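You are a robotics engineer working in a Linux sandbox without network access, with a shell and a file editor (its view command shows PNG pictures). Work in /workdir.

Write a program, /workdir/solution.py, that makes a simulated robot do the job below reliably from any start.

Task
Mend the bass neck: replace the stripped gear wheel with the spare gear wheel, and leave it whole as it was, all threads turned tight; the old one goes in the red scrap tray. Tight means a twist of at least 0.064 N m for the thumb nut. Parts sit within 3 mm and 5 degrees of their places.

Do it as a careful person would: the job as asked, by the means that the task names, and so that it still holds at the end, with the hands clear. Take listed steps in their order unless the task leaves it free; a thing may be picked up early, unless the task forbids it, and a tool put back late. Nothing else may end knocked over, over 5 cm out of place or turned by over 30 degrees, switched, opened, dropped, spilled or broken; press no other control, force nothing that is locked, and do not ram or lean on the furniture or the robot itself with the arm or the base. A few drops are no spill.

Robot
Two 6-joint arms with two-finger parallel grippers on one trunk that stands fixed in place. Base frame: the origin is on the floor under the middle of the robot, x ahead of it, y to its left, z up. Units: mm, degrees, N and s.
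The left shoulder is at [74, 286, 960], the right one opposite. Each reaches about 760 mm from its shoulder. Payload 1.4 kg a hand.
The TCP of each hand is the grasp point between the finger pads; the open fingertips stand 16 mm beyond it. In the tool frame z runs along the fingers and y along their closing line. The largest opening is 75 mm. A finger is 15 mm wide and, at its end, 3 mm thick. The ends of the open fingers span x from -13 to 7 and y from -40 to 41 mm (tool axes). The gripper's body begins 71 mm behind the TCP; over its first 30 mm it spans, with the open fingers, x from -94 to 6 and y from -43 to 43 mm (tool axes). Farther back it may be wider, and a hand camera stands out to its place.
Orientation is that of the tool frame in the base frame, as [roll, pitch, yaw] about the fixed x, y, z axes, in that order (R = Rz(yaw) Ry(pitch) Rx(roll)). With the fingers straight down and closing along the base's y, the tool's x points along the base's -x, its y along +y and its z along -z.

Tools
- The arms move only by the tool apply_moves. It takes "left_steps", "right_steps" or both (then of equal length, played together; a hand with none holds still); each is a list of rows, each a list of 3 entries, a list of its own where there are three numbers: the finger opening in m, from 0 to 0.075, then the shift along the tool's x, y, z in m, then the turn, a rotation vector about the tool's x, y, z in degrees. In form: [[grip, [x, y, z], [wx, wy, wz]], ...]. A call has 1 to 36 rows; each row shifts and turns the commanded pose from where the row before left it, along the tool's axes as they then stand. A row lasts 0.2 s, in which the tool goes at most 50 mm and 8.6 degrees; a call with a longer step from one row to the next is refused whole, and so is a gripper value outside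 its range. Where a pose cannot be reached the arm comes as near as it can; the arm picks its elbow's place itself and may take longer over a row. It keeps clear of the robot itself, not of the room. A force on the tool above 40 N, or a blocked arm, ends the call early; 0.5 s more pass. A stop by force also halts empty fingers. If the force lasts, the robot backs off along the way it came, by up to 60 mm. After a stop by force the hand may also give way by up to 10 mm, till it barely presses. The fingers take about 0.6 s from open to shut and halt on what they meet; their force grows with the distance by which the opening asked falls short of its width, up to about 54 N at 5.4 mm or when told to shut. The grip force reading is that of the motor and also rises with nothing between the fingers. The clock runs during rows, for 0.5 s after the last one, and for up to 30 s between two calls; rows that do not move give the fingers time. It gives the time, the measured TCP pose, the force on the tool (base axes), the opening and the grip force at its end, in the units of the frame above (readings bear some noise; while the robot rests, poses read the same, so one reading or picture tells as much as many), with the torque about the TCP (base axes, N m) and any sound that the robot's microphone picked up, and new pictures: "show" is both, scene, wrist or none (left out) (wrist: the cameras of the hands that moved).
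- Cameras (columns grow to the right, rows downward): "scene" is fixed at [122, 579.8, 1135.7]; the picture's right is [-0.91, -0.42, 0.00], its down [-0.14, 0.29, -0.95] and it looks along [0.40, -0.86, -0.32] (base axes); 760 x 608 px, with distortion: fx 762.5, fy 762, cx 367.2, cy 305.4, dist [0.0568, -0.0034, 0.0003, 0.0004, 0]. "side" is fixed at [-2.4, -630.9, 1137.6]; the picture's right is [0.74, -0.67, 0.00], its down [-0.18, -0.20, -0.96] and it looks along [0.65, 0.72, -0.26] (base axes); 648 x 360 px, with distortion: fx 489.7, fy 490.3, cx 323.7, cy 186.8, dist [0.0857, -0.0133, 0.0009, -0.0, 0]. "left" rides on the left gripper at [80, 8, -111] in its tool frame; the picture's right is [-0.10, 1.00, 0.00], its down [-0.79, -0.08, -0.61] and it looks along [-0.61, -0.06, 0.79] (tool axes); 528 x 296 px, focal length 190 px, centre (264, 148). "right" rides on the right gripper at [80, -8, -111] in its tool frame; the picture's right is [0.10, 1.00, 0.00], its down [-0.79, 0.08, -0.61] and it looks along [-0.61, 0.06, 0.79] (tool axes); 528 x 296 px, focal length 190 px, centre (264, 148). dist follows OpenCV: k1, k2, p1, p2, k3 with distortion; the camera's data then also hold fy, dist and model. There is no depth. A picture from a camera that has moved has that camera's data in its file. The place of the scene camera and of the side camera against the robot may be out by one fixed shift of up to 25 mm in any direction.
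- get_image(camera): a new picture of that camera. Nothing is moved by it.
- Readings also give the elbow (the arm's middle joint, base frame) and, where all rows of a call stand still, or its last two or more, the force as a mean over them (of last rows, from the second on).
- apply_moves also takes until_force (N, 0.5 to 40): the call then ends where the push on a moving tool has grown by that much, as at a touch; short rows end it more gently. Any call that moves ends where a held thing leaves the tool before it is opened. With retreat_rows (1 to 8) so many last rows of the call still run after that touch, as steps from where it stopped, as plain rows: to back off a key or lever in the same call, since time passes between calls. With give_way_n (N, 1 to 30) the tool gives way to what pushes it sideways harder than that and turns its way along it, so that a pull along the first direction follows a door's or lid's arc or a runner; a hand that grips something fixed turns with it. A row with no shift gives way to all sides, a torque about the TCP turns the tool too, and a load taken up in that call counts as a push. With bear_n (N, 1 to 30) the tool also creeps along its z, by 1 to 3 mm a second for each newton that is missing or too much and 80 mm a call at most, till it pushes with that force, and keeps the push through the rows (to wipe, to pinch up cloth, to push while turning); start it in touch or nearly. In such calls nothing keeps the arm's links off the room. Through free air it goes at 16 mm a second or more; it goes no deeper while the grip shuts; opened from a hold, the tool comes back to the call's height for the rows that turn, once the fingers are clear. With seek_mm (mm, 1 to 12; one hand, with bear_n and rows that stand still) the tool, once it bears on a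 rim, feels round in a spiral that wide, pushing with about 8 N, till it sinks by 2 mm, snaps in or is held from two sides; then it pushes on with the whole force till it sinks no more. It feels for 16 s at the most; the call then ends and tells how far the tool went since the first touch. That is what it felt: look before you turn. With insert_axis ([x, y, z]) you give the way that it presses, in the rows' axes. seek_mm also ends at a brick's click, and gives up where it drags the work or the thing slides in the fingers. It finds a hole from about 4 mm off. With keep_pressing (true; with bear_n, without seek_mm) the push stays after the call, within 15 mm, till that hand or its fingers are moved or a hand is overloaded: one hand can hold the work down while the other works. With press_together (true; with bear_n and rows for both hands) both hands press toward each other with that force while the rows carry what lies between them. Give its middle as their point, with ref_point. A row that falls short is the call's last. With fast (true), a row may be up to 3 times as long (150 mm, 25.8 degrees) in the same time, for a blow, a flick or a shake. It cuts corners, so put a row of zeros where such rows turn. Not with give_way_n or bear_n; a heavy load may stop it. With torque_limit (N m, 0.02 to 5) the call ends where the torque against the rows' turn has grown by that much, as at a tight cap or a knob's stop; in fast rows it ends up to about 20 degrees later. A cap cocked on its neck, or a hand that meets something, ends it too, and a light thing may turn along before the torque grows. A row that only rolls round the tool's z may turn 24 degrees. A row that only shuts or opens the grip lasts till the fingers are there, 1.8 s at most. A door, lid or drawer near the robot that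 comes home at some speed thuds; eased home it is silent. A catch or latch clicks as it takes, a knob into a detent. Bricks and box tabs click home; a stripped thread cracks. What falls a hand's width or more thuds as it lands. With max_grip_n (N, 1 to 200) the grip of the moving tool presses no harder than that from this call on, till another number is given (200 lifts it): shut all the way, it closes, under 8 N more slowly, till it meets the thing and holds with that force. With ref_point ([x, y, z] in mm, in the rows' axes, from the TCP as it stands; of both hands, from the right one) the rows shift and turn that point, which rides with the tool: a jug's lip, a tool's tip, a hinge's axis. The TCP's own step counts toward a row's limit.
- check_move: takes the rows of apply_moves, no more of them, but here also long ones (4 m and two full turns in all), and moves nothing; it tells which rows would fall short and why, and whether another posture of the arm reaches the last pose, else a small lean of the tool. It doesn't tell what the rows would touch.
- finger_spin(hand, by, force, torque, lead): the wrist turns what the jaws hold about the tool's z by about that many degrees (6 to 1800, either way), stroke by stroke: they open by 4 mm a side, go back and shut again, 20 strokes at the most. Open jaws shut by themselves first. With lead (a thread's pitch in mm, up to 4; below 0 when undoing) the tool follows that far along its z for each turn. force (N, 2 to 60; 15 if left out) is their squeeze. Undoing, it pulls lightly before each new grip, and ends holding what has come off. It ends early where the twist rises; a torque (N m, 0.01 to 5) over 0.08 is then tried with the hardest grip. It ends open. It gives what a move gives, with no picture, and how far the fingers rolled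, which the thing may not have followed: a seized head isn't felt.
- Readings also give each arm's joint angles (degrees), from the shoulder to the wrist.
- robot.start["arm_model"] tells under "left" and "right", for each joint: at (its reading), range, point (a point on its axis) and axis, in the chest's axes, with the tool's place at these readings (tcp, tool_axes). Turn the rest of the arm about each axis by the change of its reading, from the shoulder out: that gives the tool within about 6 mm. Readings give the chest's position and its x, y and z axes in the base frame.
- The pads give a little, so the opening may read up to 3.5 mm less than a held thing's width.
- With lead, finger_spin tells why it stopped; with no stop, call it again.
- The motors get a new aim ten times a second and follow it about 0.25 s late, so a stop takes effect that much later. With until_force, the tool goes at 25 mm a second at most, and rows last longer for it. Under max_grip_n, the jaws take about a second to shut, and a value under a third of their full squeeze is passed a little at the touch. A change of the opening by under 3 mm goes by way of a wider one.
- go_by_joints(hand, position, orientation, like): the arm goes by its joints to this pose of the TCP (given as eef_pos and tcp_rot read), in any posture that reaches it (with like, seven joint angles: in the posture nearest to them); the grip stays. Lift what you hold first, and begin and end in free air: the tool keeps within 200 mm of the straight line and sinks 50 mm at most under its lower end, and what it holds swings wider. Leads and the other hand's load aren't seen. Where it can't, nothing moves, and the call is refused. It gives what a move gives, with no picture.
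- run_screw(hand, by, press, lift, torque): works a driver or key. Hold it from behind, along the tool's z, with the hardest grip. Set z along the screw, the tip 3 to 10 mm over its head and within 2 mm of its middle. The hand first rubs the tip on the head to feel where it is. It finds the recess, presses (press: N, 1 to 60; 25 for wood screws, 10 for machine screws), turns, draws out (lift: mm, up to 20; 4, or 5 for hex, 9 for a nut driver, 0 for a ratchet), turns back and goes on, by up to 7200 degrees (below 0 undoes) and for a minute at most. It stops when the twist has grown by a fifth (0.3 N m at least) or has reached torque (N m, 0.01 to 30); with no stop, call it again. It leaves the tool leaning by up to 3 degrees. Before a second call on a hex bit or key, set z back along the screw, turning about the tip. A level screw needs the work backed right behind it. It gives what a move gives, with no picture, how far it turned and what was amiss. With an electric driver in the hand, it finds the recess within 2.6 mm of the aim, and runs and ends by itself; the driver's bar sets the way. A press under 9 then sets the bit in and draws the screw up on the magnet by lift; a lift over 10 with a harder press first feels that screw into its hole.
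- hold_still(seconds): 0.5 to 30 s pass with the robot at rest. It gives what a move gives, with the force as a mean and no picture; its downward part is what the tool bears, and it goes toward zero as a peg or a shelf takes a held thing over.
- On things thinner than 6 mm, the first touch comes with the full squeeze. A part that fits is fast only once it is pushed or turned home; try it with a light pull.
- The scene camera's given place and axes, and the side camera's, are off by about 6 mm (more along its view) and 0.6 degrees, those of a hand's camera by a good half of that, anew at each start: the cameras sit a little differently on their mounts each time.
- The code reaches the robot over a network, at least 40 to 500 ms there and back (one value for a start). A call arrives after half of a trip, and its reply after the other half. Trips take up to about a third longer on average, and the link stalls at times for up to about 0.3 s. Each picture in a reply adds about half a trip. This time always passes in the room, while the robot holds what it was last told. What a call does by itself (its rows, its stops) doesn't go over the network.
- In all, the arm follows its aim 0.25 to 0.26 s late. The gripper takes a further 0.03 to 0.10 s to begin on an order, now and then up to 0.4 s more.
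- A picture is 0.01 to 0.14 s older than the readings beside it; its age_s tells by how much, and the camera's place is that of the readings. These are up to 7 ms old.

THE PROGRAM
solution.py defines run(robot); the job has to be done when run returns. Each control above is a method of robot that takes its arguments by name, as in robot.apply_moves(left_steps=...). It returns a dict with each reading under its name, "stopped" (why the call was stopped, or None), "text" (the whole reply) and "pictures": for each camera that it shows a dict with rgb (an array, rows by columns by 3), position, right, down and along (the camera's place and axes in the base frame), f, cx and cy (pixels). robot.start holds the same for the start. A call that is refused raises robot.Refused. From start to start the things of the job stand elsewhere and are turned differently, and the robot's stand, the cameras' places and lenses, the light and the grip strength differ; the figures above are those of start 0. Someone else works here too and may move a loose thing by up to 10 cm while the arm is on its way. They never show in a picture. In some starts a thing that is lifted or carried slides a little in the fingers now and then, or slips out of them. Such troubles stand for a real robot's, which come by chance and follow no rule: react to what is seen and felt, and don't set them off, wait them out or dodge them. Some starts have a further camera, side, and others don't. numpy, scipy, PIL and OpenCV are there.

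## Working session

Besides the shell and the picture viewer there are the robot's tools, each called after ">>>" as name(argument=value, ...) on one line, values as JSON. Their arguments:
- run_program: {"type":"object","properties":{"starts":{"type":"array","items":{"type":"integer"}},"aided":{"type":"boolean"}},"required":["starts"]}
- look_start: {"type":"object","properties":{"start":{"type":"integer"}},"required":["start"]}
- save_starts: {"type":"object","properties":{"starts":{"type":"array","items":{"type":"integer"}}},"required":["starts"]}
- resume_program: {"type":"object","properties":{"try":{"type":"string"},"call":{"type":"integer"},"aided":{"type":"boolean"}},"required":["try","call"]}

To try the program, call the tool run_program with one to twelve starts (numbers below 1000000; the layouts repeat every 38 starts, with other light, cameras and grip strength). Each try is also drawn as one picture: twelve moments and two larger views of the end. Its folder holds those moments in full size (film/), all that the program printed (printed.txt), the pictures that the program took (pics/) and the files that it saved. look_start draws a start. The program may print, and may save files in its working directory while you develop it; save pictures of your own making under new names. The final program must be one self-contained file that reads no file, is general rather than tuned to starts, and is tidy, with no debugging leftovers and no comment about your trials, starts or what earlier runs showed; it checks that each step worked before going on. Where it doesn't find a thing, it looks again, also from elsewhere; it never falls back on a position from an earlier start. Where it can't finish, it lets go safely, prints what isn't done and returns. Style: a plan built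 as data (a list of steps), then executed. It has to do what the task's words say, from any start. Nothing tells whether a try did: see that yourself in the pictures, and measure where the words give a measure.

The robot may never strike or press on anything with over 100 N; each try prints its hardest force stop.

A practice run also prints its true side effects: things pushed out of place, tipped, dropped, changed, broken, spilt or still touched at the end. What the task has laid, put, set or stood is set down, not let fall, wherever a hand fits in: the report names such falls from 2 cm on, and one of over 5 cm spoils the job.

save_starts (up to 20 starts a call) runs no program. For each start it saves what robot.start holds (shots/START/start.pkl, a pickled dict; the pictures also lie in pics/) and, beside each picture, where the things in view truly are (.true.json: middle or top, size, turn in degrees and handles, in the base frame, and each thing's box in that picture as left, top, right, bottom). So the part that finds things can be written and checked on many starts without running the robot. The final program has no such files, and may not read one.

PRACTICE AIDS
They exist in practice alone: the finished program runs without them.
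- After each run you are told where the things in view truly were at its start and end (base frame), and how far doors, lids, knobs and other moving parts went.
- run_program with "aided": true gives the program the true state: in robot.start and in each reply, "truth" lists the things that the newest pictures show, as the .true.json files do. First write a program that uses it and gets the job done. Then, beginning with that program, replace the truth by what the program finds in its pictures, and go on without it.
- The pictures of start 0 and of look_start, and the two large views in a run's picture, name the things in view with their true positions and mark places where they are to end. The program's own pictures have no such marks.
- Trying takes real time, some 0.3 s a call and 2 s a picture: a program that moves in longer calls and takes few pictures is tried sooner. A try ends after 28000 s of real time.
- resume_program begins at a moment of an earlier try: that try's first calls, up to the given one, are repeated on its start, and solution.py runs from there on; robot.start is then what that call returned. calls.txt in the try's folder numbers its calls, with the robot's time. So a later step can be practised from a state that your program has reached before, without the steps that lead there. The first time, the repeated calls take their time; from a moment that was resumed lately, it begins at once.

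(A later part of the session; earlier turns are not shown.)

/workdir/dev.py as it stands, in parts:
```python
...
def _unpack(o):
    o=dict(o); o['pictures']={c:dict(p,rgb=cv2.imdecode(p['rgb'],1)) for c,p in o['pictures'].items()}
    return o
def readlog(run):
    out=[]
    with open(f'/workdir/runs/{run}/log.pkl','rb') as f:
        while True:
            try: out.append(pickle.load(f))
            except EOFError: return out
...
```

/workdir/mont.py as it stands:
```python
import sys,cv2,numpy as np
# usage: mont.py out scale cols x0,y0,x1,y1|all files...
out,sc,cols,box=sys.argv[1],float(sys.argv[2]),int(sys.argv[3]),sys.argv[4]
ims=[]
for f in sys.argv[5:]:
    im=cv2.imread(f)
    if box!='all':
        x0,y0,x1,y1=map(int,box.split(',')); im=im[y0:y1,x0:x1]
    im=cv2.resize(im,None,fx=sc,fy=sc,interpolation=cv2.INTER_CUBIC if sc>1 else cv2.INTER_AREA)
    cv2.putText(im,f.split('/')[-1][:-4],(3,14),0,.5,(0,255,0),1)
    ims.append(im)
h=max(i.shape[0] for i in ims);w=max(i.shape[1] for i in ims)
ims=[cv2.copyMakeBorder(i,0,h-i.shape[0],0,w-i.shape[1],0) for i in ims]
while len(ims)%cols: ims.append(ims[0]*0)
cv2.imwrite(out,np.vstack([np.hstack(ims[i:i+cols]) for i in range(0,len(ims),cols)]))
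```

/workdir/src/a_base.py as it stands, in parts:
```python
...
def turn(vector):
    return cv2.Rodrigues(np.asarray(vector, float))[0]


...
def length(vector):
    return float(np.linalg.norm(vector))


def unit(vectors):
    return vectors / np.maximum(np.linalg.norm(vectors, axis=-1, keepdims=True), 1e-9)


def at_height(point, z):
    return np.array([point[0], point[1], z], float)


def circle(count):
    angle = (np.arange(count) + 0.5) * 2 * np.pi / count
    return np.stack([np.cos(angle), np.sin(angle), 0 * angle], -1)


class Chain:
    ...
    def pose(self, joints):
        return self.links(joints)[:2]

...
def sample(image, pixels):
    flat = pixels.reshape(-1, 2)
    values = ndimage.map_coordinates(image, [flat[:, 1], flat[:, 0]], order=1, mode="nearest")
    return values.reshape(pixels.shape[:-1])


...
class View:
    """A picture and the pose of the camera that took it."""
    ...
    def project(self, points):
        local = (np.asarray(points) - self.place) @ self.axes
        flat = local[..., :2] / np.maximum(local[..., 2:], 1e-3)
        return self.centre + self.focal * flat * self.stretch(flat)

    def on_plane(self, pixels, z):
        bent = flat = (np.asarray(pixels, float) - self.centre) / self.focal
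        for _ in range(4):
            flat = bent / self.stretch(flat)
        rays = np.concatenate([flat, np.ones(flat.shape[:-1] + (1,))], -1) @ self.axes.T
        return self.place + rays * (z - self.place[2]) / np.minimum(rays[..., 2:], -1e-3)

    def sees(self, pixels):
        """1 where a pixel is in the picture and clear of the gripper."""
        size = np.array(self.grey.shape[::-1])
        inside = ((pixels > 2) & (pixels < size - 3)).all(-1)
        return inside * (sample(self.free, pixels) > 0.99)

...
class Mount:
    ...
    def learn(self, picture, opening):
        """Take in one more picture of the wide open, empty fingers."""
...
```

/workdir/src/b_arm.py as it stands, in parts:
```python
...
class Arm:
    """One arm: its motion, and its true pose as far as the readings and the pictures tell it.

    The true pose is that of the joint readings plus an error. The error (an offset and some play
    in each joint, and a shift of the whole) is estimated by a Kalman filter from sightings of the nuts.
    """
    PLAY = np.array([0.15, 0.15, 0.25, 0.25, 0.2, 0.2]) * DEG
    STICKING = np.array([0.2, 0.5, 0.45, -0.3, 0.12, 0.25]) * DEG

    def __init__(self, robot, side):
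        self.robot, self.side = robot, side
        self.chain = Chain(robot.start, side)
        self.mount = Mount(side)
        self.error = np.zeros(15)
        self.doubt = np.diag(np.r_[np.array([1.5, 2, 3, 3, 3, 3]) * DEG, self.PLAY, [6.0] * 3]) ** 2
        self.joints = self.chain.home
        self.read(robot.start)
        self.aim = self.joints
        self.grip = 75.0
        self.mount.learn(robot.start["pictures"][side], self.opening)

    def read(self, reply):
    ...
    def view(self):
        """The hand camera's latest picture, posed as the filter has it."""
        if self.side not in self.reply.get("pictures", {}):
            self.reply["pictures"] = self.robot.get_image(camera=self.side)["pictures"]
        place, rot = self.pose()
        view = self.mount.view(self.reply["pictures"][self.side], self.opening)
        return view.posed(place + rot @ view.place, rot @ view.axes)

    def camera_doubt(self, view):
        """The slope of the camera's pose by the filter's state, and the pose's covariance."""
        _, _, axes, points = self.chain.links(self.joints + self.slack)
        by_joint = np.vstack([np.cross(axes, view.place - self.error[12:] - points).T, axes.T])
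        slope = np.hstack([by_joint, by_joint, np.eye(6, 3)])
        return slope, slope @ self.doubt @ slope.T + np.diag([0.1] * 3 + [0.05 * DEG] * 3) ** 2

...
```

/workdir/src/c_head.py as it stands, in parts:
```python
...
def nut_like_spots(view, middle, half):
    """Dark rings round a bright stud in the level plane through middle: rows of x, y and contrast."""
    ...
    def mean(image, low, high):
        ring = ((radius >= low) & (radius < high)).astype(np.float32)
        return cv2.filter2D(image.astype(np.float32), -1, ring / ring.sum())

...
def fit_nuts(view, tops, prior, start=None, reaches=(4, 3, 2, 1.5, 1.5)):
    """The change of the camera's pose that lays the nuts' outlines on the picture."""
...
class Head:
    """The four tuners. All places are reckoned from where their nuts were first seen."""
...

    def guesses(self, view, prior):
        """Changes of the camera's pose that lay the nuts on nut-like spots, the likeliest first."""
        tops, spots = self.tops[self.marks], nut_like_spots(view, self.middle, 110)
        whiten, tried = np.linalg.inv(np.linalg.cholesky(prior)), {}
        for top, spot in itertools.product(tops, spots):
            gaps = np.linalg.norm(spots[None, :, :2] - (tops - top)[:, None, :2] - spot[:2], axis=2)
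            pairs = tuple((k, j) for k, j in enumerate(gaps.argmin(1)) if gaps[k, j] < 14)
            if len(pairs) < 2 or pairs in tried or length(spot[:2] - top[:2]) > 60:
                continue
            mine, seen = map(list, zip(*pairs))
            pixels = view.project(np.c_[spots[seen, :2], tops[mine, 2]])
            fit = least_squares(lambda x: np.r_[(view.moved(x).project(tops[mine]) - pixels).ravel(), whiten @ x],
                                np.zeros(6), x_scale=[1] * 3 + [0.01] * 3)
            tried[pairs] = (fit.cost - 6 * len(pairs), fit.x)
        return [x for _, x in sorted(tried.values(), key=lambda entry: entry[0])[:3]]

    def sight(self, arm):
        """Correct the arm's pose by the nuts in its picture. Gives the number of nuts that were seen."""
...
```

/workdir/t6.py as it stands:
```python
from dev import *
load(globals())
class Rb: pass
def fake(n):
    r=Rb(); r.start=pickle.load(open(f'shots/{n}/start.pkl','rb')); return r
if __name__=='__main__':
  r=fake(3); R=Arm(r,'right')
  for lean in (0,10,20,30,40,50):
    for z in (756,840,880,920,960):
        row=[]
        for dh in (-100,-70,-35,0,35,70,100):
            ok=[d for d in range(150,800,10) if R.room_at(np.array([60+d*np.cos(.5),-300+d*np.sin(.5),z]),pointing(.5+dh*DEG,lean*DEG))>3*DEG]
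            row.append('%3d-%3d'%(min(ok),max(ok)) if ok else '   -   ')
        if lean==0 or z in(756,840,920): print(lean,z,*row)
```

>>> run_program(starts=[2,5,11,17,19,21,32,33], aided=true)

```text
start 2: the program ran to its end; ended at 48 s after 12 calls; force stops 0; side effects: none; picture: runs/015_start2/film.png
truly, at the start (base frame, mm): brass gear wheel middle [458.0, -115.0, 805.0], turned 135.0 degrees; nylon thrust washer middle [458.0, -115.0, 812.0], turned 135.0 degrees; brass gear wheel middle [496.0, -76.0, 805.0], turned 135.0 degrees; nylon thrust washer middle [496.0, -76.0, 812.0], turned 135.0 degrees; spare gear wheel middle [293.0, 79.0, 744.0], turned 23.0 degrees; nylon thrust washer middle [404.0, -61.0, 812.0], turned 135.0 degrees; brass gear wheel middle [443.0, -23.0, 805.0], turned 135.0 degrees; nylon thrust washer middle [443.0, -23.0, 812.0], turned 135.0 degrees; thumb nut middle [458.0, -115.0, 818.0], turned 135.0 degrees; thumb nut middle [496.0, -76.0, 818.0], turned 135.0 degrees; thumb nut middle [404.0, -61.0, 818.0], turned 135.0 degrees; thumb nut middle [443.0, -23.0, 818.0], turned 135.0 degrees; stripped gear wheel middle [404.0, -61.0, 805.0], turned 135.0 degrees; red scrap tray top [636.0, 93.0, 744.0], turned -24.0 degrees; red pole magnet middle [339.0, 144.0, 752.0], turned -45.0 degrees; blue pole magnet middle [371.0, 113.0, 752.0], turned -45.0 degrees
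truly, at the end (base frame, mm): brass gear wheel middle [458.0, -115.0, 805.0], turned 135.0 degrees; nylon thrust washer middle [458.0, -115.0, 812.0], turned 135.0 degrees; brass gear wheel middle [496.0, -76.0, 805.0], turned 135.0 degrees; nylon thrust washer middle [496.0, -76.0, 812.0], turned 135.0 degrees; spare gear wheel middle [293.0, 79.0, 744.0], turned 23.0 degrees; nylon thrust washer middle [404.0, -61.0, 812.0], turned 135.0 degrees; brass gear wheel middle [443.0, -23.0, 805.0], turned 135.0 degrees; nylon thrust washer middle [443.0, -23.0, 812.0], turned 135.0 degrees; thumb nut middle [458.0, -115.0, 818.0], turned 135.0 degrees; thumb nut middle [496.0, -76.0, 818.0], turned 135.0 degrees; thumb nut middle [404.0, -61.0, 818.0], turned 135.0 degrees; thumb nut middle [443.0, -23.0, 818.0], turned 135.0 degrees; stripped gear wheel middle [404.0, -61.0, 805.0], turned 135.0 degrees; red scrap tray top [636.0, 93.0, 744.0], turned -24.0 degrees; scrap tray middle [636.0, 93.0, 754.0], turned -24.0 degrees; red pole magnet middle [460.0, 202.0, 752.0], turned -45.0 degrees

start 5: the program ran to its end; ended at 50 s after 12 calls; force stops 0; side effects: none; picture: runs/015_start5/film.png
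truly, at the start (base frame, mm): brass gear wheel middle [494.0, -150.0, 805.0], turned 135.0 degrees; nylon thrust washer middle [494.0, -150.0, 812.0], turned 135.0 degrees; brass gear wheel middle [532.0, -112.0, 805.0], turned 135.0 degrees; nylon thrust washer middle [532.0, -112.0, 812.0], turned 135.0 degrees; spare gear wheel middle [311.0, -3.0, 744.0], turned -9.0 degrees; nylon thrust washer middle [440.0, -96.0, 812.0], turned 135.0 degrees; brass gear wheel middle [478.0, -58.0, 805.0], turned 135.0 degrees; nylon thrust washer middle [478.0, -58.0, 812.0], turned 135.0 degrees; thumb nut middle [494.0, -150.0, 818.0], turned 135.0 degrees; thumb nut middle [532.0, -112.0, 818.0], turned 135.0 degrees; thumb nut middle [440.0, -96.0, 818.0], turned 135.0 degrees; thumb nut middle [478.0, -58.0, 818.0], turned 135.0 degrees; stripped gear wheel middle [440.0, -96.0, 805.0], turned 135.0 degrees; red scrap tray top [682.0, 24.0, 744.0], turned -64.0 degrees; red pole magnet middle [375.0, 109.0, 752.0], turned -45.0 degrees; cream pickup cover middle [251.0, 159.0, 748.0], turned -45.0 degrees
truly, at the end (base frame, mm): brass gear wheel middle [494.0, -150.0, 805.0], turned 135.0 degrees; nylon thrust washer middle [494.0, -150.0, 812.0], turned 135.0 degrees; brass gear wheel middle [532.0, -112.0, 805.0], turned 135.0 degrees; nylon thrust washer middle [532.0, -112.0, 812.0], turned 135.0 degrees; spare gear wheel middle [311.0, -3.0, 744.0], turned -9.0 degrees; nylon thrust washer middle [440.0, -96.0, 812.0], turned 135.0 degrees; brass gear wheel middle [478.0, -58.0, 805.0], turned 135.0 degrees; nylon thrust washer middle [478.0, -58.0, 812.0], turned 135.0 degrees; thumb nut middle [494.0, -150.0, 818.0], turned 135.0 degrees; thumb nut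 middle [532.0, -112.0, 818.0], turned 135.0 degrees; thumb nut middle [440.0, -96.0, 818.0], turned 135.0 degrees; thumb nut middle [478.0, -58.0, 818.0], turned 135.0 degrees; stripped gear wheel middle [440.0, -96.0, 805.0], turned 135.0 degrees; red scrap tray top [682.0, 24.0, 744.0], turned -64.0 degrees; red pole magnet middle [495.0, 167.0, 752.0], turned -45.0 degrees; blue pole magnet middle [465.0, 137.0, 752.0], turned -45.0 degrees

start 11: the program ran to its end; ended at 47 s after 12 calls; force stops 0; side effects: none; picture: runs/015_start11/film.png
truly, at the start (base frame, mm): brass gear wheel middle [458.0, -115.0, 805.0], turned 135.0 degrees; nylon thrust washer middle [458.0, -115.0, 812.0], turned 135.0 degrees; brass gear wheel middle [496.0, -76.0, 805.0], turned 135.0 degrees; nylon thrust washer middle [496.0, -76.0, 812.0], turned 135.0 degrees; spare gear wheel middle [454.0, 107.0, 744.0], turned -49.0 degrees; nylon thrust washer middle [404.0, -61.0, 812.0], turned 135.0 degrees; brass gear wheel middle [443.0, -23.0, 805.0], turned 135.0 degrees; nylon thrust washer middle [443.0, -23.0, 812.0], turned 135.0 degrees; thumb nut middle [458.0, -115.0, 818.0], turned 135.0 degrees; thumb nut middle [496.0, -76.0, 818.0], turned 135.0 degrees; thumb nut middle [404.0, -61.0, 818.0], turned 135.0 degrees; thumb nut middle [443.0, -23.0, 818.0], turned 135.0 degrees; stripped gear wheel middle [404.0, -61.0, 805.0], turned 135.0 degrees; red scrap tray top [687.0, 67.0, 744.0], turned -8.0 degrees; leaflet middle [473.0, 452.0, 873.0], turned -45.0 degrees; red pickup coil middle [223.0, 378.0, 748.0], turned 45.0 degrees
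truly, at the end (base frame, mm): brass gear wheel middle [458.0, -115.0, 805.0], turned 135.0 degrees; nylon thrust washer middle [458.0, -115.0, 812.0], turned 135.0 degrees; brass gear wheel middle [496.0, -76.0, 805.0], turned 135.0 degrees; nylon thrust washer middle [496.0, -76.0, 812.0], turned 135.0 degrees; spare gear wheel middle [454.0, 107.0, 744.0], turned -49.0 degrees; nylon thrust washer middle [404.0, -61.0, 812.0], turned 135.0 degrees; brass gear wheel middle [443.0, -23.0, 805.0], turned 135.0 degrees; nylon thrust washer middle [443.0, -23.0, 812.0], turned 135.0 degrees; thumb nut middle [458.0, -115.0, 818.0], turned 135.0 degrees; thumb nut middle [496.0, -76.0, 818.0], turned 135.0 degrees; thumb nut middle [404.0, -61.0, 818.0], turned 135.0 degrees; thumb nut middle [443.0, -23.0, 818.0], turned 135.0 degrees; stripped gear wheel middle [404.0, -61.0, 805.0], turned 135.0 degrees; red scrap tray top [687.0, 67.0, 744.0], turned -8.0 degrees; scrap tray middle [687.0, 67.0, 754.0], turned -8.0 degrees; red pole magnet middle [460.0, 202.0, 752.0], turned -45.0 degrees

start 17: the program ran to its end; ended at 49 s after 12 calls; force stops 0; side effects: none; picture: runs/015_start17/film.png
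truly, at the start (base frame, mm): brass gear wheel middle [458.0, -114.0, 805.0], turned 135.0 degrees; nylon thrust washer middle [458.0, -114.0, 812.0], turned 135.0 degrees; brass gear wheel middle [496.0, -76.0, 805.0], turned 135.0 degrees; nylon thrust washer middle [496.0, -76.0, 812.0], turned 135.0 degrees; spare gear wheel middle [560.0, -2.0, 744.0], turned -79.0 degrees; nylon thrust washer middle [404.0, -61.0, 812.0], turned 135.0 degrees; brass gear wheel middle [443.0, -23.0, 805.0], turned 135.0 degrees; nylon thrust washer middle [443.0, -23.0, 812.0], turned 135.0 degrees; thumb nut middle [458.0, -114.0, 818.0], turned 135.0 degrees; thumb nut middle [496.0, -76.0, 818.0], turned 135.0 degrees; thumb nut middle [404.0, -61.0, 818.0], turned 135.0 degrees; thumb nut middle [443.0, -23.0, 818.0], turned 135.0 degrees; stripped gear wheel middle [404.0, -61.0, 805.0], turned 135.0 degrees; red scrap tray top [602.0, 133.0, 744.0], turned -43.0 degrees; red pole magnet middle [339.0, 144.0, 752.0], turned -45.0 degrees; blue pole magnet middle [371.0, 113.0, 752.0], turned -45.0 degrees
truly, at the end (base frame, mm): brass gear wheel middle [458.0, -114.0, 805.0], turned 135.0 degrees; nylon thrust washer middle [458.0, -114.0, 812.0], turned 135.0 degrees; brass gear wheel middle [496.0, -76.0, 805.0], turned 135.0 degrees; nylon thrust washer middle [496.0, -76.0, 812.0], turned 135.0 degrees; spare gear wheel middle [560.0, -2.0, 744.0], turned -79.0 degrees; nylon thrust washer middle [404.0, -61.0, 812.0], turned 135.0 degrees; brass gear wheel middle [443.0, -23.0, 805.0], turned 135.0 degrees; nylon thrust washer middle [443.0, -23.0, 812.0], turned 135.0 degrees; thumb nut middle [458.0, -114.0, 818.0], turned 135.0 degrees; thumb nut middle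 [496.0, -76.0, 818.0], turned 135.0 degrees; thumb nut middle [404.0, -61.0, 818.0], turned 135.0 degrees; thumb nut middle [443.0, -23.0, 818.0], turned 135.0 degrees; stripped gear wheel middle [404.0, -61.0, 805.0], turned 135.0 degrees; red scrap tray top [602.0, 133.0, 744.0], turned -43.0 degrees; scrap tray middle [602.0, 133.0, 754.0], turned -43.0 degrees; red pole magnet middle [460.0, 202.0, 752.0], turned -45.0 degrees

start 19: the program ran to its end; ended at 47 s after 12 calls; force stops 0; side effects: none; picture: runs/015_start19/film.png
truly, at the start (base frame, mm): brass gear wheel middle [458.0, -114.0, 805.0], turned 135.0 degrees; nylon thrust washer middle [458.0, -114.0, 812.0], turned 135.0 degrees; brass gear wheel middle [496.0, -76.0, 805.0], turned 135.0 degrees; nylon thrust washer middle [496.0, -76.0, 812.0], turned 135.0 degrees; spare gear wheel middle [631.0, -46.0, 744.0], turned -49.0 degrees; nylon thrust washer middle [404.0, -61.0, 812.0], turned 135.0 degrees; brass gear wheel middle [443.0, -23.0, 805.0], turned 135.0 degrees; nylon thrust washer middle [443.0, -23.0, 812.0], turned 135.0 degrees; thumb nut middle [458.0, -114.0, 818.0], turned 135.0 degrees; thumb nut middle [496.0, -76.0, 818.0], turned 135.0 degrees; thumb nut middle [404.0, -61.0, 818.0], turned 135.0 degrees; thumb nut middle [443.0, -23.0, 818.0], turned 135.0 degrees; stripped gear wheel middle [404.0, -61.0, 805.0], turned 135.0 degrees; red scrap tray top [670.0, 79.0, 744.0], turned -41.0 degrees; leaflet middle [473.0, 452.0, 873.0], turned -45.0 degrees; red pickup coil middle [223.0, 378.0, 748.0], turned 45.0 degrees
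truly, at the end (base frame, mm): brass gear wheel middle [458.0, -114.0, 805.0], turned 135.0 degrees; nylon thrust washer middle [458.0, -114.0, 812.0], turned 135.0 degrees; brass gear wheel middle [496.0, -76.0, 805.0], turned 135.0 degrees; nylon thrust washer middle [496.0, -76.0, 812.0], turned 135.0 degrees; spare gear wheel middle [631.0, -46.0, 744.0], turned -49.0 degrees; nylon thrust washer middle [404.0, -61.0, 812.0], turned 135.0 degrees; brass gear wheel middle [443.0, -23.0, 805.0], turned 135.0 degrees; nylon thrust washer middle [443.0, -23.0, 812.0], turned 135.0 degrees; thumb nut middle [458.0, -114.0, 818.0], turned 135.0 degrees; thumb nut middle [496.0, -76.0, 818.0], turned 135.0 degrees; thumb nut middle [404.0, -61.0, 818.0], turned 135.0 degrees; thumb nut middle [443.0, -23.0, 818.0], turned 135.0 degrees; stripped gear wheel middle [404.0, -61.0, 805.0], turned 135.0 degrees; red scrap tray top [670.0, 79.0, 744.0], turned -41.0 degrees; scrap tray middle [670.0, 79.0, 754.0], turned -41.0 degrees; blue pole magnet middle [430.0, 173.0, 752.0], turned -45.0 degrees

start 21: the program ran to its end; ended at 47 s after 12 calls; force stops 0; side effects: none; picture: runs/015_start21/film.png
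truly, at the start (base frame, mm): brass gear wheel middle [458.0, -114.0, 805.0], turned 135.0 degrees; nylon thrust washer middle [458.0, -114.0, 812.0], turned 135.0 degrees; brass gear wheel middle [496.0, -76.0, 805.0], turned 135.0 degrees; nylon thrust washer middle [496.0, -76.0, 812.0], turned 135.0 degrees; spare gear wheel middle [502.0, 56.0, 744.0], turned -102.0 degrees; nylon thrust washer middle [404.0, -61.0, 812.0], turned 135.0 degrees; brass gear wheel middle [443.0, -23.0, 805.0], turned 135.0 degrees; nylon thrust washer middle [443.0, -23.0, 812.0], turned 135.0 degrees; thumb nut middle [458.0, -114.0, 818.0], turned 135.0 degrees; thumb nut middle [496.0, -76.0, 818.0], turned 135.0 degrees; thumb nut middle [404.0, -61.0, 818.0], turned 135.0 degrees; thumb nut middle [443.0, -23.0, 818.0], turned 135.0 degrees; stripped gear wheel middle [404.0, -61.0, 805.0], turned 135.0 degrees; red scrap tray top [666.0, 45.0, 744.0], turned -9.0 degrees; red pole magnet middle [339.0, 144.0, 752.0], turned -45.0 degrees; blue pole magnet middle [371.0, 113.0, 752.0], turned -45.0 degrees
truly, at the end (base frame, mm): brass gear wheel middle [458.0, -114.0, 805.0], turned 135.0 degrees; nylon thrust washer middle [458.0, -114.0, 812.0], turned 135.0 degrees; brass gear wheel middle [496.0, -76.0, 805.0], turned 135.0 degrees; nylon thrust washer middle [496.0, -76.0, 812.0], turned 135.0 degrees; spare gear wheel middle [502.0, 56.0, 744.0], turned -102.0 degrees; nylon thrust washer middle [404.0, -61.0, 812.0], turned 135.0 degrees; brass gear wheel middle [443.0, -23.0, 805.0], turned 135.0 degrees; nylon thrust washer middle [443.0, -23.0, 812.0], turned 135.0 degrees; thumb nut middle [458.0, -114.0, 818.0], turned 135.0 degrees; thumb nut middle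 [496.0, -76.0, 818.0], turned 135.0 degrees; thumb nut middle [404.0, -61.0, 818.0], turned 135.0 degrees; thumb nut middle [443.0, -23.0, 818.0], turned 135.0 degrees; stripped gear wheel middle [404.0, -61.0, 805.0], turned 135.0 degrees; red scrap tray top [666.0, 45.0, 744.0], turned -9.0 degrees; scrap tray middle [666.0, 45.0, 754.0], turned -9.0 degrees; red pole magnet middle [460.0, 202.0, 752.0], turned -45.0 degrees

start 32: the program ran to its end; ended at 49 s after 12 calls; force stops 0; side effects: none; picture: runs/015_start32/film.png
truly, at the start (base frame, mm): brass gear wheel middle [494.0, -150.0, 805.0], turned 135.0 degrees; nylon thrust washer middle [494.0, -150.0, 812.0], turned 135.0 degrees; brass gear wheel middle [532.0, -112.0, 805.0], turned 135.0 degrees; nylon thrust washer middle [532.0, -112.0, 812.0], turned 135.0 degrees; spare gear wheel middle [539.0, 93.0, 744.0], turned -135.0 degrees; nylon thrust washer middle [440.0, -96.0, 812.0], turned 135.0 degrees; brass gear wheel middle [478.0, -58.0, 805.0], turned 135.0 degrees; nylon thrust washer middle [478.0, -58.0, 812.0], turned 135.0 degrees; thumb nut middle [494.0, -150.0, 818.0], turned 135.0 degrees; thumb nut middle [532.0, -112.0, 818.0], turned 135.0 degrees; thumb nut middle [440.0, -96.0, 818.0], turned 135.0 degrees; thumb nut middle [478.0, -58.0, 818.0], turned 135.0 degrees; stripped gear wheel middle [440.0, -96.0, 805.0], turned 135.0 degrees; red scrap tray top [627.0, 44.0, 744.0], turned -20.0 degrees; cream pickup cover middle [251.0, 159.0, 748.0], turned -45.0 degrees; red pole magnet middle [375.0, 109.0, 752.0], turned -45.0 degrees
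truly, at the end (base frame, mm): brass gear wheel middle [494.0, -150.0, 805.0], turned 135.0 degrees; nylon thrust washer middle [494.0, -150.0, 812.0], turned 135.0 degrees; brass gear wheel middle [532.0, -112.0, 805.0], turned 135.0 degrees; nylon thrust washer middle [532.0, -112.0, 812.0], turned 135.0 degrees; spare gear wheel middle [539.0, 93.0, 744.0], turned -135.0 degrees; nylon thrust washer middle [440.0, -96.0, 812.0], turned 135.0 degrees; brass gear wheel middle [478.0, -58.0, 805.0], turned 135.0 degrees; nylon thrust washer middle [478.0, -58.0, 812.0], turned 135.0 degrees; thumb nut middle [494.0, -150.0, 818.0], turned 135.0 degrees; thumb nut middle [532.0, -112.0, 818.0], turned 135.0 degrees; thumb nut middle [440.0, -96.0, 818.0], turned 135.0 degrees; thumb nut middle [478.0, -58.0, 818.0], turned 135.0 degrees; stripped gear wheel middle [440.0, -96.0, 805.0], turned 135.0 degrees; red scrap tray top [627.0, 44.0, 744.0], turned -20.0 degrees; scrap tray middle [627.0, 44.0, 754.0], turned -20.0 degrees; red pole magnet middle [495.0, 167.0, 752.0], turned -45.0 degrees

start 33: the program ran to its end; ended at 47 s after 12 calls; force stops 0; side effects: none; picture: runs/015_start33/film.png
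truly, at the start (base frame, mm): brass gear wheel middle [458.0, -115.0, 805.0], turned 135.0 degrees; nylon thrust washer middle [458.0, -115.0, 812.0], turned 135.0 degrees; brass gear wheel middle [496.0, -76.0, 805.0], turned 135.0 degrees; nylon thrust washer middle [496.0, -76.0, 812.0], turned 135.0 degrees; spare gear wheel middle [429.0, -220.0, 744.0], turned -138.0 degrees; nylon thrust washer middle [404.0, -61.0, 812.0], turned 135.0 degrees; brass gear wheel middle [443.0, -23.0, 805.0], turned 135.0 degrees; nylon thrust washer middle [443.0, -23.0, 812.0], turned 135.0 degrees; thumb nut middle [458.0, -115.0, 818.0], turned 135.0 degrees; thumb nut middle [496.0, -76.0, 818.0], turned 135.0 degrees; thumb nut middle [404.0, -61.0, 818.0], turned 135.0 degrees; thumb nut middle [443.0, -23.0, 818.0], turned 135.0 degrees; stripped gear wheel middle [404.0, -61.0, 805.0], turned 135.0 degrees; red scrap tray top [610.0, 139.0, 744.0], turned -13.0 degrees; red pole magnet middle [339.0, 144.0, 752.0], turned -45.0 degrees; blue pole magnet middle [371.0, 113.0, 752.0], turned -45.0 degrees
truly, at the end (base frame, mm): brass gear wheel middle [458.0, -115.0, 805.0], turned 135.0 degrees; nylon thrust washer middle [458.0, -115.0, 812.0], turned 135.0 degrees; brass gear wheel middle [496.0, -76.0, 805.0], turned 135.0 degrees; nylon thrust washer middle [496.0, -76.0, 812.0], turned 135.0 degrees; spare gear wheel middle [429.0, -220.0, 744.0], turned -138.0 degrees; nylon thrust washer middle [404.0, -61.0, 812.0], turned 135.0 degrees; brass gear wheel middle [443.0, -23.0, 805.0], turned 135.0 degrees; nylon thrust washer middle [443.0, -23.0, 812.0], turned 135.0 degrees; thumb nut middle [458.0, -115.0, 818.0], turned 135.0 degrees; thumb nut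 middle [496.0, -76.0, 818.0], turned 135.0 degrees; thumb nut middle [404.0, -61.0, 818.0], turned 135.0 degrees; thumb nut middle [443.0, -23.0, 818.0], turned 135.0 degrees; stripped gear wheel middle [404.0, -61.0, 805.0], turned 135.0 degrees; red scrap tray top [610.0, 139.0, 744.0], turned -13.0 degrees; scrap tray middle [610.0, 139.0, 754.0], turned -13.0 degrees; red pole magnet middle [460.0, 202.0, 752.0], turned -45.0 degrees
```

```bash
cd /workdir && python mont.py m.png 1 3 all $(ls runs/015_start19/pics/0*_{right,left}.png | grep -v 000_ | sort)
```

```text
(no output)
```

View /workdir/m.png

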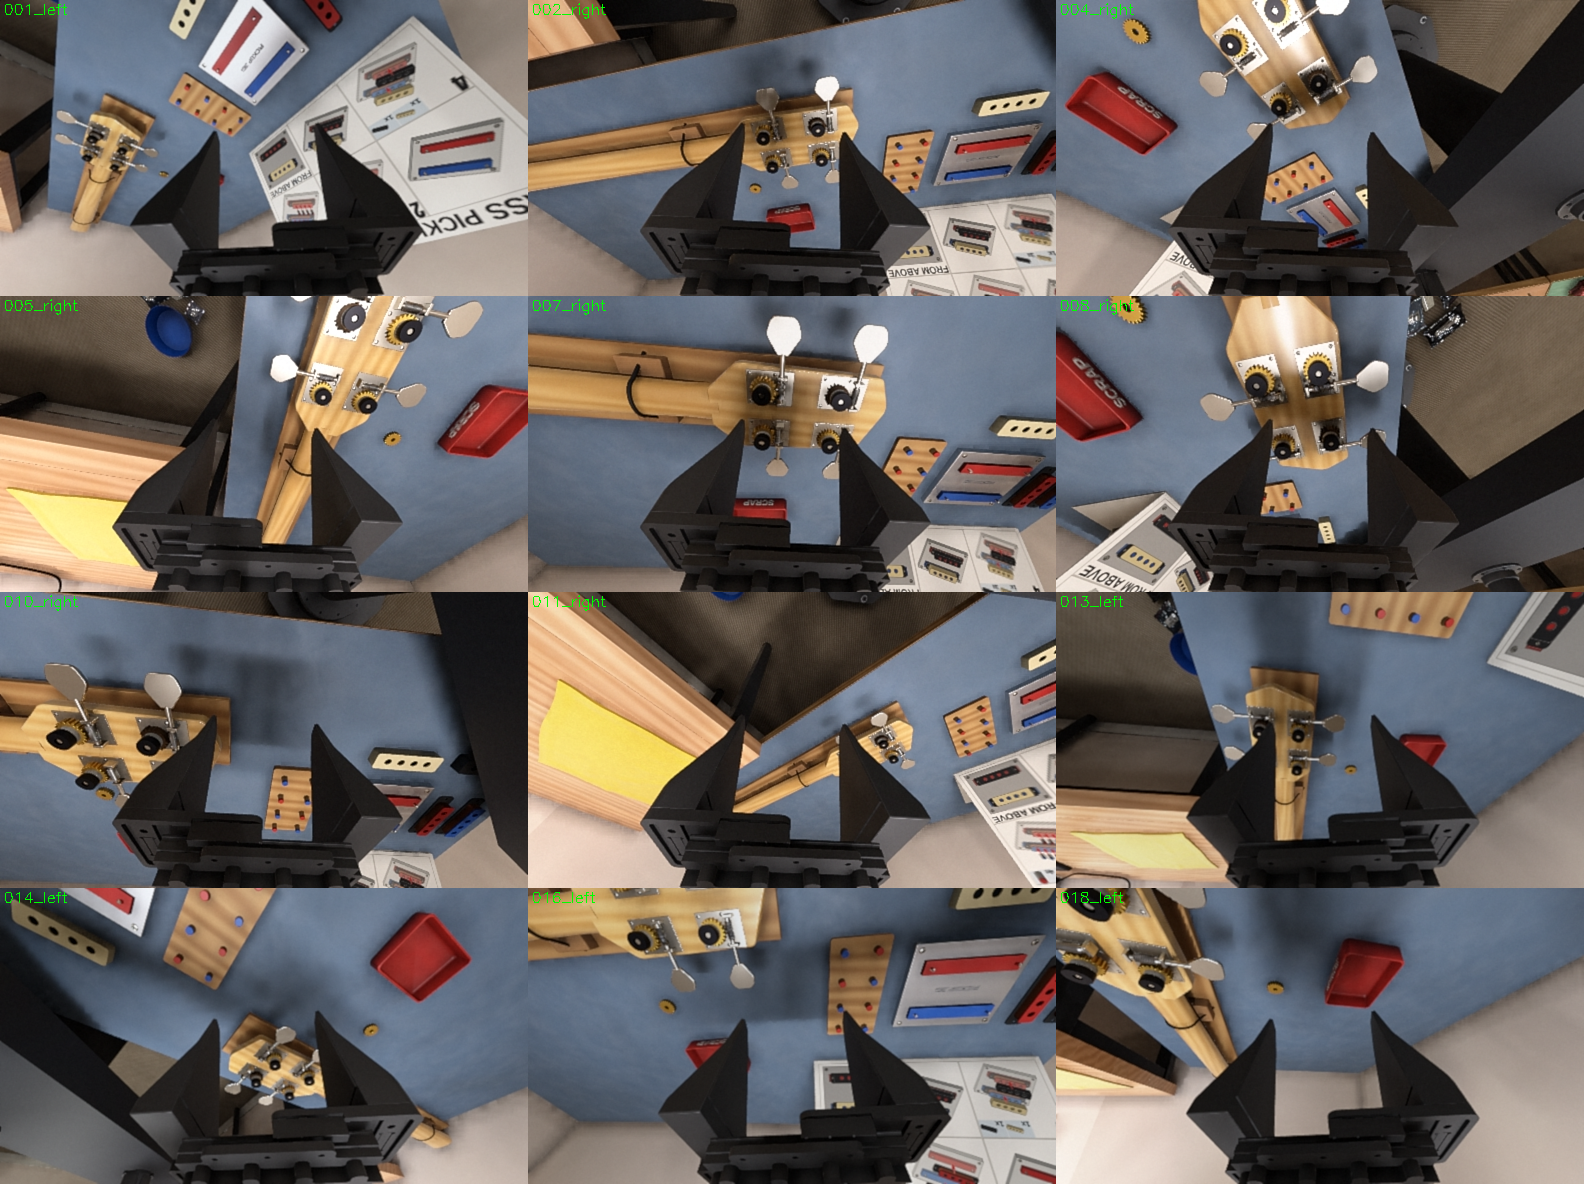

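```bash
cd /workdir && python - <<'E'
s=open('src/c_head.py').read()
s=s.replace('''    def guesses(self, view, prior):''','''    @classmethod
    def find(cls, view, prior):
        """The headstock in a view from high above, or None."""
        best, found = 2.0, None
        for z in view.place[2] - np.array([180.0, 225.0, 280.0]):
            spots = nut_like_spots(view, view.on_plane(view.centre, z), 220)[:, :2]
            for a, b in itertools.permutations(spots, 2):
                scale = length(b - a) / TUNER_GRID[0]
                across = np.array([a[1] - b[1], b[0] - a[0]]) * TUNER_GRID[1] / TUNER_GRID[0]
                corners = np.array([a, b, a + across, b + across])
                gaps = np.linalg.norm(spots[None] - corners[:, None], axis=2)
                if abs(scale - 1) < 0.15 and (gaps.min(1) < 10).sum() >= 3:
                    head = cls(view.place + (at_height(corners.mean(0), z) - view.place) / scale,
                               np.arctan2(b[1] - a[1], b[0] - a[0]))
                    shares = fit_nuts(view, head.tops, prior, reaches=(6, 4, 3, 2, 1.5))[2]
                    if shares.sum() > best:
                        best, found = shares.sum(), head
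        return found

    def recentre(self, arm):
        """Move the head by the part of the arm's error that is a mere shift and turn of the whole."""
        base, back = arm.chain.points[0], -arm.error[0] * arm.chain.axes[0]
        self.__init__(base + turn(back) @ (self.middle - arm.error[12:] - base), self.heading + back[2])
        arm.error[0] = arm.error[12:] = 0

    def gear_colours(self, view):
        """For each tuner the colour of its gear wheel on the camera's side, or NaN where it is hidden."""
        colours = []
        for top in self.tops:
            outward = circle(40)
            outward = outward[outward @ unit(at_height(view.place - top, 0)) > 0.2]
            pixels = view.project(top + 11.3 * outward - (WASHER.seat + 0.5) * UP)
            colour = np.array([np.median(sample(view.rgb[..., k], pixels)) for k in range(3)])
            colours.append(colour if view.sees(pixels).all() else colour * np.nan)
        return np.array(colours)

    def guesses(self, view, prior):''')
open('src/c_head.py','w').write(s)
s=open('src/b_arm.py').read()
s=s.replace("np.array([1.5, 2, 3, 3, 3, 3]) * DEG, self.PLAY, [6.0] * 3]","np.array([3, 2, 3, 3, 3, 3]) * DEG, self.PLAY, [20.0] * 3]")
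open('src/b_arm.py','w').write(s)
E
cat > t7.py <<'E'
from t6 import *
import time
STARTS=[2,5,11,17,19,21,32,33]
def shots(n):
    log=[_unpack(e[2]) for e in readlog(f'015_start{n}')]
    r=Rb(); r.start=log[0]; A={s:Arm(r,s) for s in('left','right')}
    for i,o in enumerate(log[1:],1):
        s='left' if 'left' in o['pictures'] else 'right'
        a=A[s]; a.read(o); a.mount.learn(o['pictures'][s],a.opening)
        yield i,a,o
def truth(n):
    T={}
    for e in readlog(f'015_start{n}'):
        for t in e[2].get('truth',[]): T.setdefault(t['name'],set()).add(tuple(t.get('centre') or t.get('top')))
    return {k:np.array(sorted(v)) for k,v in T.items()}
if __name__=='__main__':
  for n in STARTS:
    H=None;T=truth(n);print('start',n,'stripped',T['stripped gear wheel'][0]); Y=[]
    for i,a,o in shots(n):
        if i==1: continue
        if i in(2,3,4):
            v=a.view();t0=time.time();h=Head.find(v,a.camera_doubt(v)[1])
            print(' find',i,h and (h.middle,round(h.heading/DEG,1)),'%.1fs'%(time.time()-t0))
            H=H or h
        if H:
            c=H.sight(a); Y.append(c)
            if i==6: H.recentre(a);print('  centre',H.middle,H.heading/DEG,a.error[:6]/DEG)
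            if c and i in(2,5,6): print('  ',i,c,*[str(np.nan_to_num(x).astype(int)) for x in H.gear_colours(a.view())])
    print('  seen',Y,'left err',a.error[:6]/DEG,a.error[12:])
E
python t7.py
```

```text
start 2 stripped [404.00 -61.00 805.00]Traceback (most recent call last):
  File "/workdir/t7.py", line 19, in <module>
    for i,a,o in shots(n):
                 ~~~~~^^^
  File "/workdir/t7.py", line 5, in shots
    log=[_unpack(e[2]) for e in readlog(f'015_start{n}')]
         ^^^^^^^
NameError: name '_unpack' is not defined
```

```bash
cd /workdir && sed -i 's/^import time/import time\nfrom dev import _unpack/' t7.py && python t7.py
```

```text
start 2 stripped [404.00 -61.00 805.00]
 find 2 (array([447.84, -76.24, 818.87]), np.float64(133.4)) 0.4s
   2 4 [100  68  28] [72 45 16] [99 66 27] [34 20  8]
 find 3 None 0.2s
 find 4 (array([448.56, -79.40, 812.51]), np.float64(134.5)) 0.4s
   5 4 [69 42 11] [91 57 16] [91 58 18] [28 14  5]
  centre [454.20 -67.96 825.40] 135.38088391319505 [0.00 -0.59 0.53 -1.52 -0.35 -2.30]
   6 4 [150 107  44] [173 131  68] [75 48 13] [16  7  1]
  seen [4, 2, 4, 4, 4, 3, 2, 2, 3, 2, 1] left err [-0.83 -0.60 -0.52 -1.36 -0.38 1.88] [-8.95 -2.85 -2.18]
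start 5 stripped [440.00 -96.00 805.00]
 find 2 None 0.3s
 find 3 None 0.2s
 find 4 (array([473.07, -108.00, 807.76]), np.float64(141.2)) 0.3s
   5 4 [0 0 0] [73 46 12] [89 63 28] [26 16  7]
  centre [507.26 -90.07 832.99] 138.23568205707036 [0.00 1.02 -4.37 -0.78 -1.88 2.92]
   6 3 [127  91  35] [180 147  86] [67 41 11] [20 10  4]
  seen [4, 4, 3, 3, 3, 2, 1, 2, 3] left err [-2.95 -0.00 -0.70 0.87 0.25 2.17] [-0.99 -8.01 8.43]
start 11 stripped [404.00 -61.00 805.00]
 find 2 (array([450.45, -60.83, 821.88]), np.float64(-46.5)) 0.3s
   2 4 [47 32 19] [165 125  59] [111  78  33] [145 110  54]
 find 3 (array([447.02, -60.50, 823.47]), np.float64(132.6)) 0.3s
 find 4 (array([454.18, -63.89, 815.19]), np.float64(133.8)) 0.4s
   5 4 [47 33 21] [0 0 0] [113  82  34] [95 65 27]
  centre [440.67 -73.26 824.67] -45.10217882153085 [0.00 -0.38 0.81 1.94 1.46 -0.97]
   6 4 [31 18  7] [112  82  34] [190 155  77] [183 142  64]
  seen [4, 4, 4, 4, 4, 3, 2, 0, 3, 2, 2] left err [0.20 0.33 -0.44 0.14 0.35 -0.81] [-10.59 -3.77 3.64]
start 17 stripped [404.00 -61.00 805.00]
 find 2 (array([448.77, -65.24, 820.20]), np.float64(-47.6)) 0.4s
   2 4 [44 29 23] [157 120  70] [110  77  36] [143 105  55]
 find 3 (array([445.21, -64.92, 817.29]), np.float64(131.9)) 0.3s
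 find 4 (array([453.26, -67.38, 812.56]), np.float64(-50.5)) 0.3s
   5 4 [46 33 27] [0 0 0] [120  89  43] [99 71 30]
  centre [449.19 -73.90 826.02] -45.51653427407699 [0.00 -0.72 0.85 0.25 1.78 -1.13]
   6 4 [31 19 11] [101  70  34] [205 178 115] [199 161  89]
  seen [4, 2, 4, 4, 4, 3, 2, 2, 3, 2, 2] left err [0.51 0.01 -0.91 -0.53 0.00 -1.88] [-5.34 -2.70 -0.20]
start 19 stripped [404.00 -61.00 805.00]
 find 2 (array([450.38, -60.37, 827.65]), np.float64(136.2)) 0.3s
   2 4 [116  86  39] [79 54 18] [148 112  51] [34 22 12]
 find 3 (array([451.84, -59.16, 826.69]), np.float64(135.6)) 0.3s
 find 4 (array([454.29, -62.99, 822.77]), np.float64(-46.0)) 0.3s
   5 4 [65 40 12] [87 61 21] [0 0 0] [37 26 17]
  centre [440.44 -66.62 828.49] 135.29964534796554 [0.00 -0.17 -0.34 2.99 0.10 0.44]
   6 4 [188 147  73] [206 170  96] [0 0 0] [19 10  3]
  seen [4, 3, 4, 4, 4, 3, 2, 0, 4, 2, 3] left err [-0.29 0.72 -2.96 -1.01 -0.43 0.74] [-28.52 3.55 0.91]
start 21 stripped [404.00 -61.00 805.00]
 find 2 (array([449.54, -72.24, 816.03]), np.float64(131.8)) 0.4s
   2 4 [103  75  35] [85 62 23] [124  95  41] [28 18  9]
 find 3 (array([443.86, -73.21, 815.39]), np.float64(131.5)) 0.4s
 find 4 (array([454.62, -74.90, 808.54]), np.float64(-48.5)) 0.4s
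   5 4 [69 44 12] [79 53 18] [90 62 22] [28 17  8]
  centre [454.19 -71.39 826.41] 134.69162704487584 [0.00 -0.70 0.30 -0.69 0.54 -2.49]
   6 4 [170 135  68] [178 142  76] [70 46 14] [19 10  3]
  seen [4, 2, 4, 4, 4, 4, 2, 2, 1, 2, 2] left err [0.35 0.97 1.54 2.47 0.54 -0.18] [21.02 0.40 12.80]
start 32 stripped [440.00 -96.00 805.00]
 find 2 (array([481.86, -111.57, 830.13]), np.float64(-51.7)) 0.3s
   2 2 [23 11  2] [119  78  31] [0 0 0] [0 0 0]
 find 3 None 0.2s
 find 4 (array([484.49, -113.42, 827.30]), np.float64(-52.1)) 0.3s
   5 4 [27 15  6] [106  66  20] [90 59 17] [98 62 19]
  centre [479.78 -97.34 829.19] -44.97864609470867 [0.00 -1.13 0.78 0.54 -2.09 0.04]
   6 4 [28 15  6] [85 50 14] [174 128  56] [143 101  39]
  seen [2, 1, 4, 4, 4, 3, 0, 2, 1, 2, 3] left err [0.25 -0.20 -0.34 0.49 1.12 0.68] [-7.13 6.02 4.33]
start 33 stripped [404.00 -61.00 805.00]
 find 2 (array([450.15, -68.21, 815.45]), np.float64(130.1)) 0.3s
   2 4 [100  79  42] [59 46 24] [100  78  41] [38 31 26]
 find 3 None 0.4s
 find 4 (array([461.55, -67.85, 811.88]), np.float64(129.9)) 0.4s
   5 4 [69 51 21] [108  84  40] [99 75 31] [36 32 26]
  centre [445.90 -73.00 825.38] 134.35158793447513 [0.00 -1.02 0.82 0.47 0.84 -3.81]
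   6 4 [177 148  84] [188 162  91] [82 62 26] [15  8  2]
  seen [4, 0, 4, 4, 4, 3, 2, 2, 2, 2, 2] left err [1.07 0.55 -0.23 2.22 0.87 -2.38] [8.42 0.65 4.73]
```

```bash
cd /workdir && python - <<'E'
s=open('src/c_head.py').read()
a=s.index('    def recentre(');b=s.index('    def gear_colours')
open('src/c_head.py','w').write(s[:a]+s[b:])
s=open('src/b_arm.py').read()
s=s.replace("[20.0] * 3]","[12.0] * 3]")
open('src/b_arm.py','w').write(s)
E
cat > t8.py <<'E'
from t7 import *
def logs(v): return np.log(cv2.GaussianBlur(v.rgb,(0,0),0.8)+4)
def matcol(v):
    l=logs(v)[v.free>0]; b=l[:,2]-l[:,0]; m=np.percentile(b,90)
    for _ in range(4): near=abs(b-m)<.12; m=np.median(b[near])
    return np.median(l[near],0)
ims=[]
for n in (2,17,33):
    C={}
    for i,a,o in shots(n):
        if i==1: continue
        v=a.view()
        if a.side not in C: C[a.side]=matcol(v); print(n,a.side,np.exp(C[a.side]))
        if i in(2,7,11):
            l=logs(v)-C[a.side]; b=l[...,2]-l[...,0]; g=l[...,1]-(l[...,0]+l[...,2])/2; y=l.mean(2)
            im=v.rgb.copy()
            mat=(b>-.2)&(b<.25)&(abs(g)<.08)&(y>-1.2)&(y<.55)
            im[mat]=im[mat]*.5+[0,110,0]
            k=(b<=-.2)&(b>-.3)&(abs(g)<.08)&(y>-1.2)&(y<.55); im[k]=[255,0,255]
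            ims.append(im[...,::-1])
cv2.imwrite('m.png',np.vstack([np.hstack(ims[i:i+3]) for i in range(0,9,3)]))
E
python t8.py
```

```text
2 right [77.33 80.37 82.90]
2 left [74.52 79.70 85.19]
17 right [108.43 122.86 152.67]
17 left [99.27 114.40 136.27]
33 right [73.13 86.27 100.21]
33 left [80.06 90.38 101.46][ WARN:0@21.583] global loadsave.cpp:1063 imwrite_ Unsupported depth image for selected encoder is fallbacked to CV_8U.
```

View /workdir/m.png

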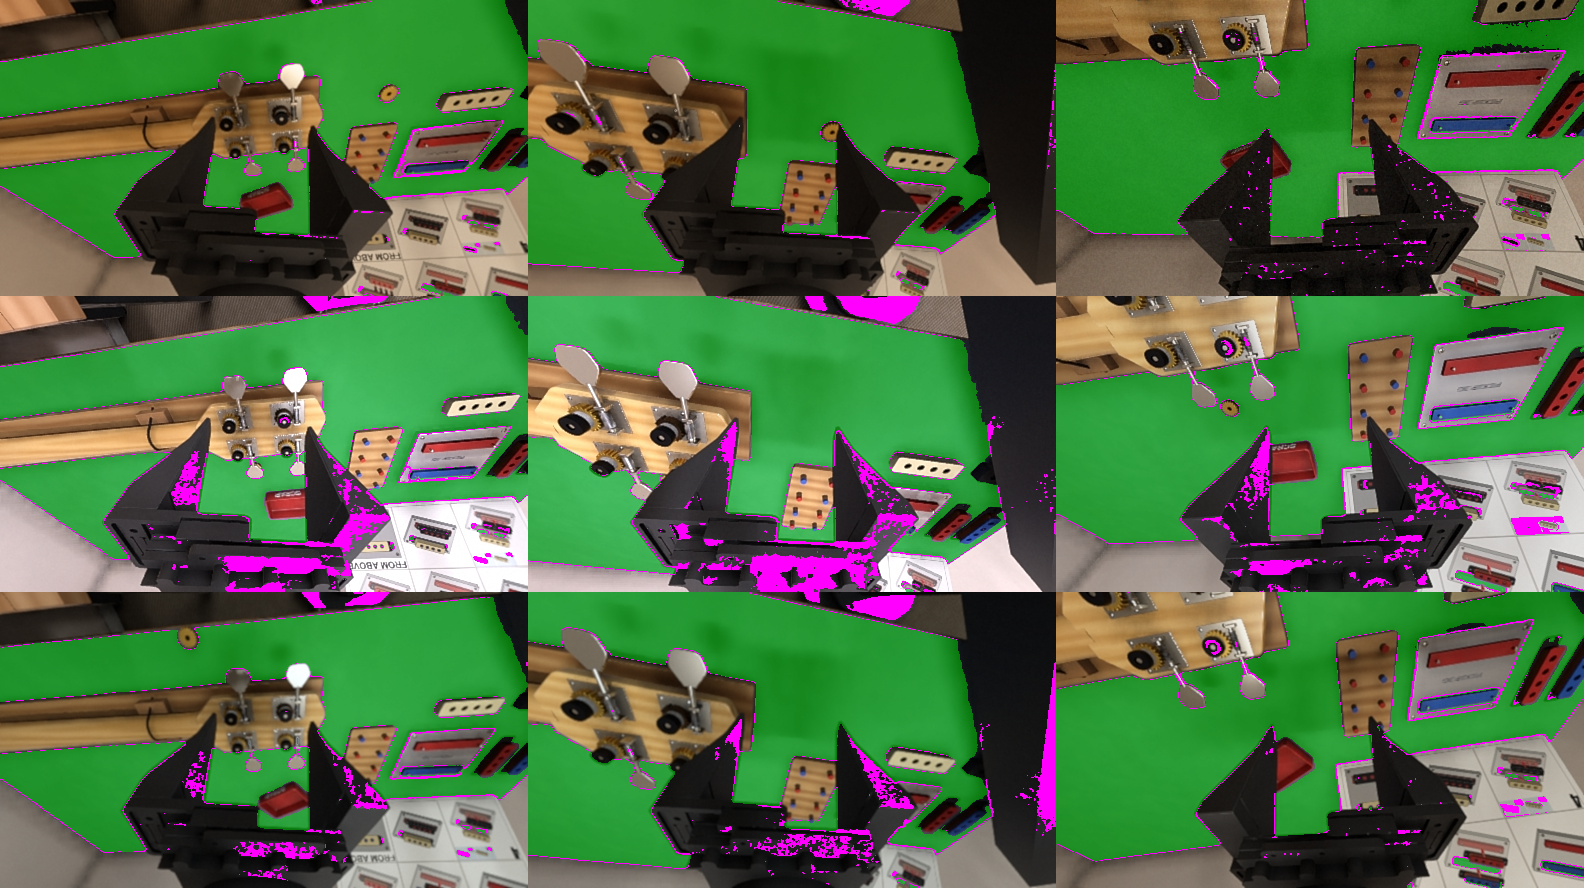

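```bash
cd /workdir && python - <<'E'
from t6 import *
ims=[]
for n in (11,25):
    r=fake(n); R=Arm(r,'right'); s=View(r.start['pictures']['scene']); p,M=R.pose()
    im=np.clip(s.rgb[...,::-1]*1.8,0,255).astype(np.uint8).copy()
    im=cv2.resize(im,None,fx=2,fy=2)
    for q,c in [((80,-8,-111),(0,0,255)),((6,40,16),(0,255,0)),((6,-40,16),(0,255,0)),((6,-43,-71),(0,255,0)),((-94,-43,-71),(0,255,0)),((100,-8,-111),(255,0,0)),((80,-8,-131),(255,0,0)),((100,-8,-131),(255,0,0)),((120,-8,-131),(255,0,0)),((-44,-40,-26),(0,255,255))]:
        cv2.circle(im,tuple(int(x) for x in 2*s.project(p+M@q)+.5),3,c,-1)
    u=(2*s.project(p)).astype(int); im=cv2.copyMakeBorder(im,600,100,400,400,0)
    ims.append(im[u[1]+50:u[1]+700,u[0]+30:u[0]+750])
cv2.imwrite('m.png',np.hstack(ims))
E
```

```text
(no output)
```

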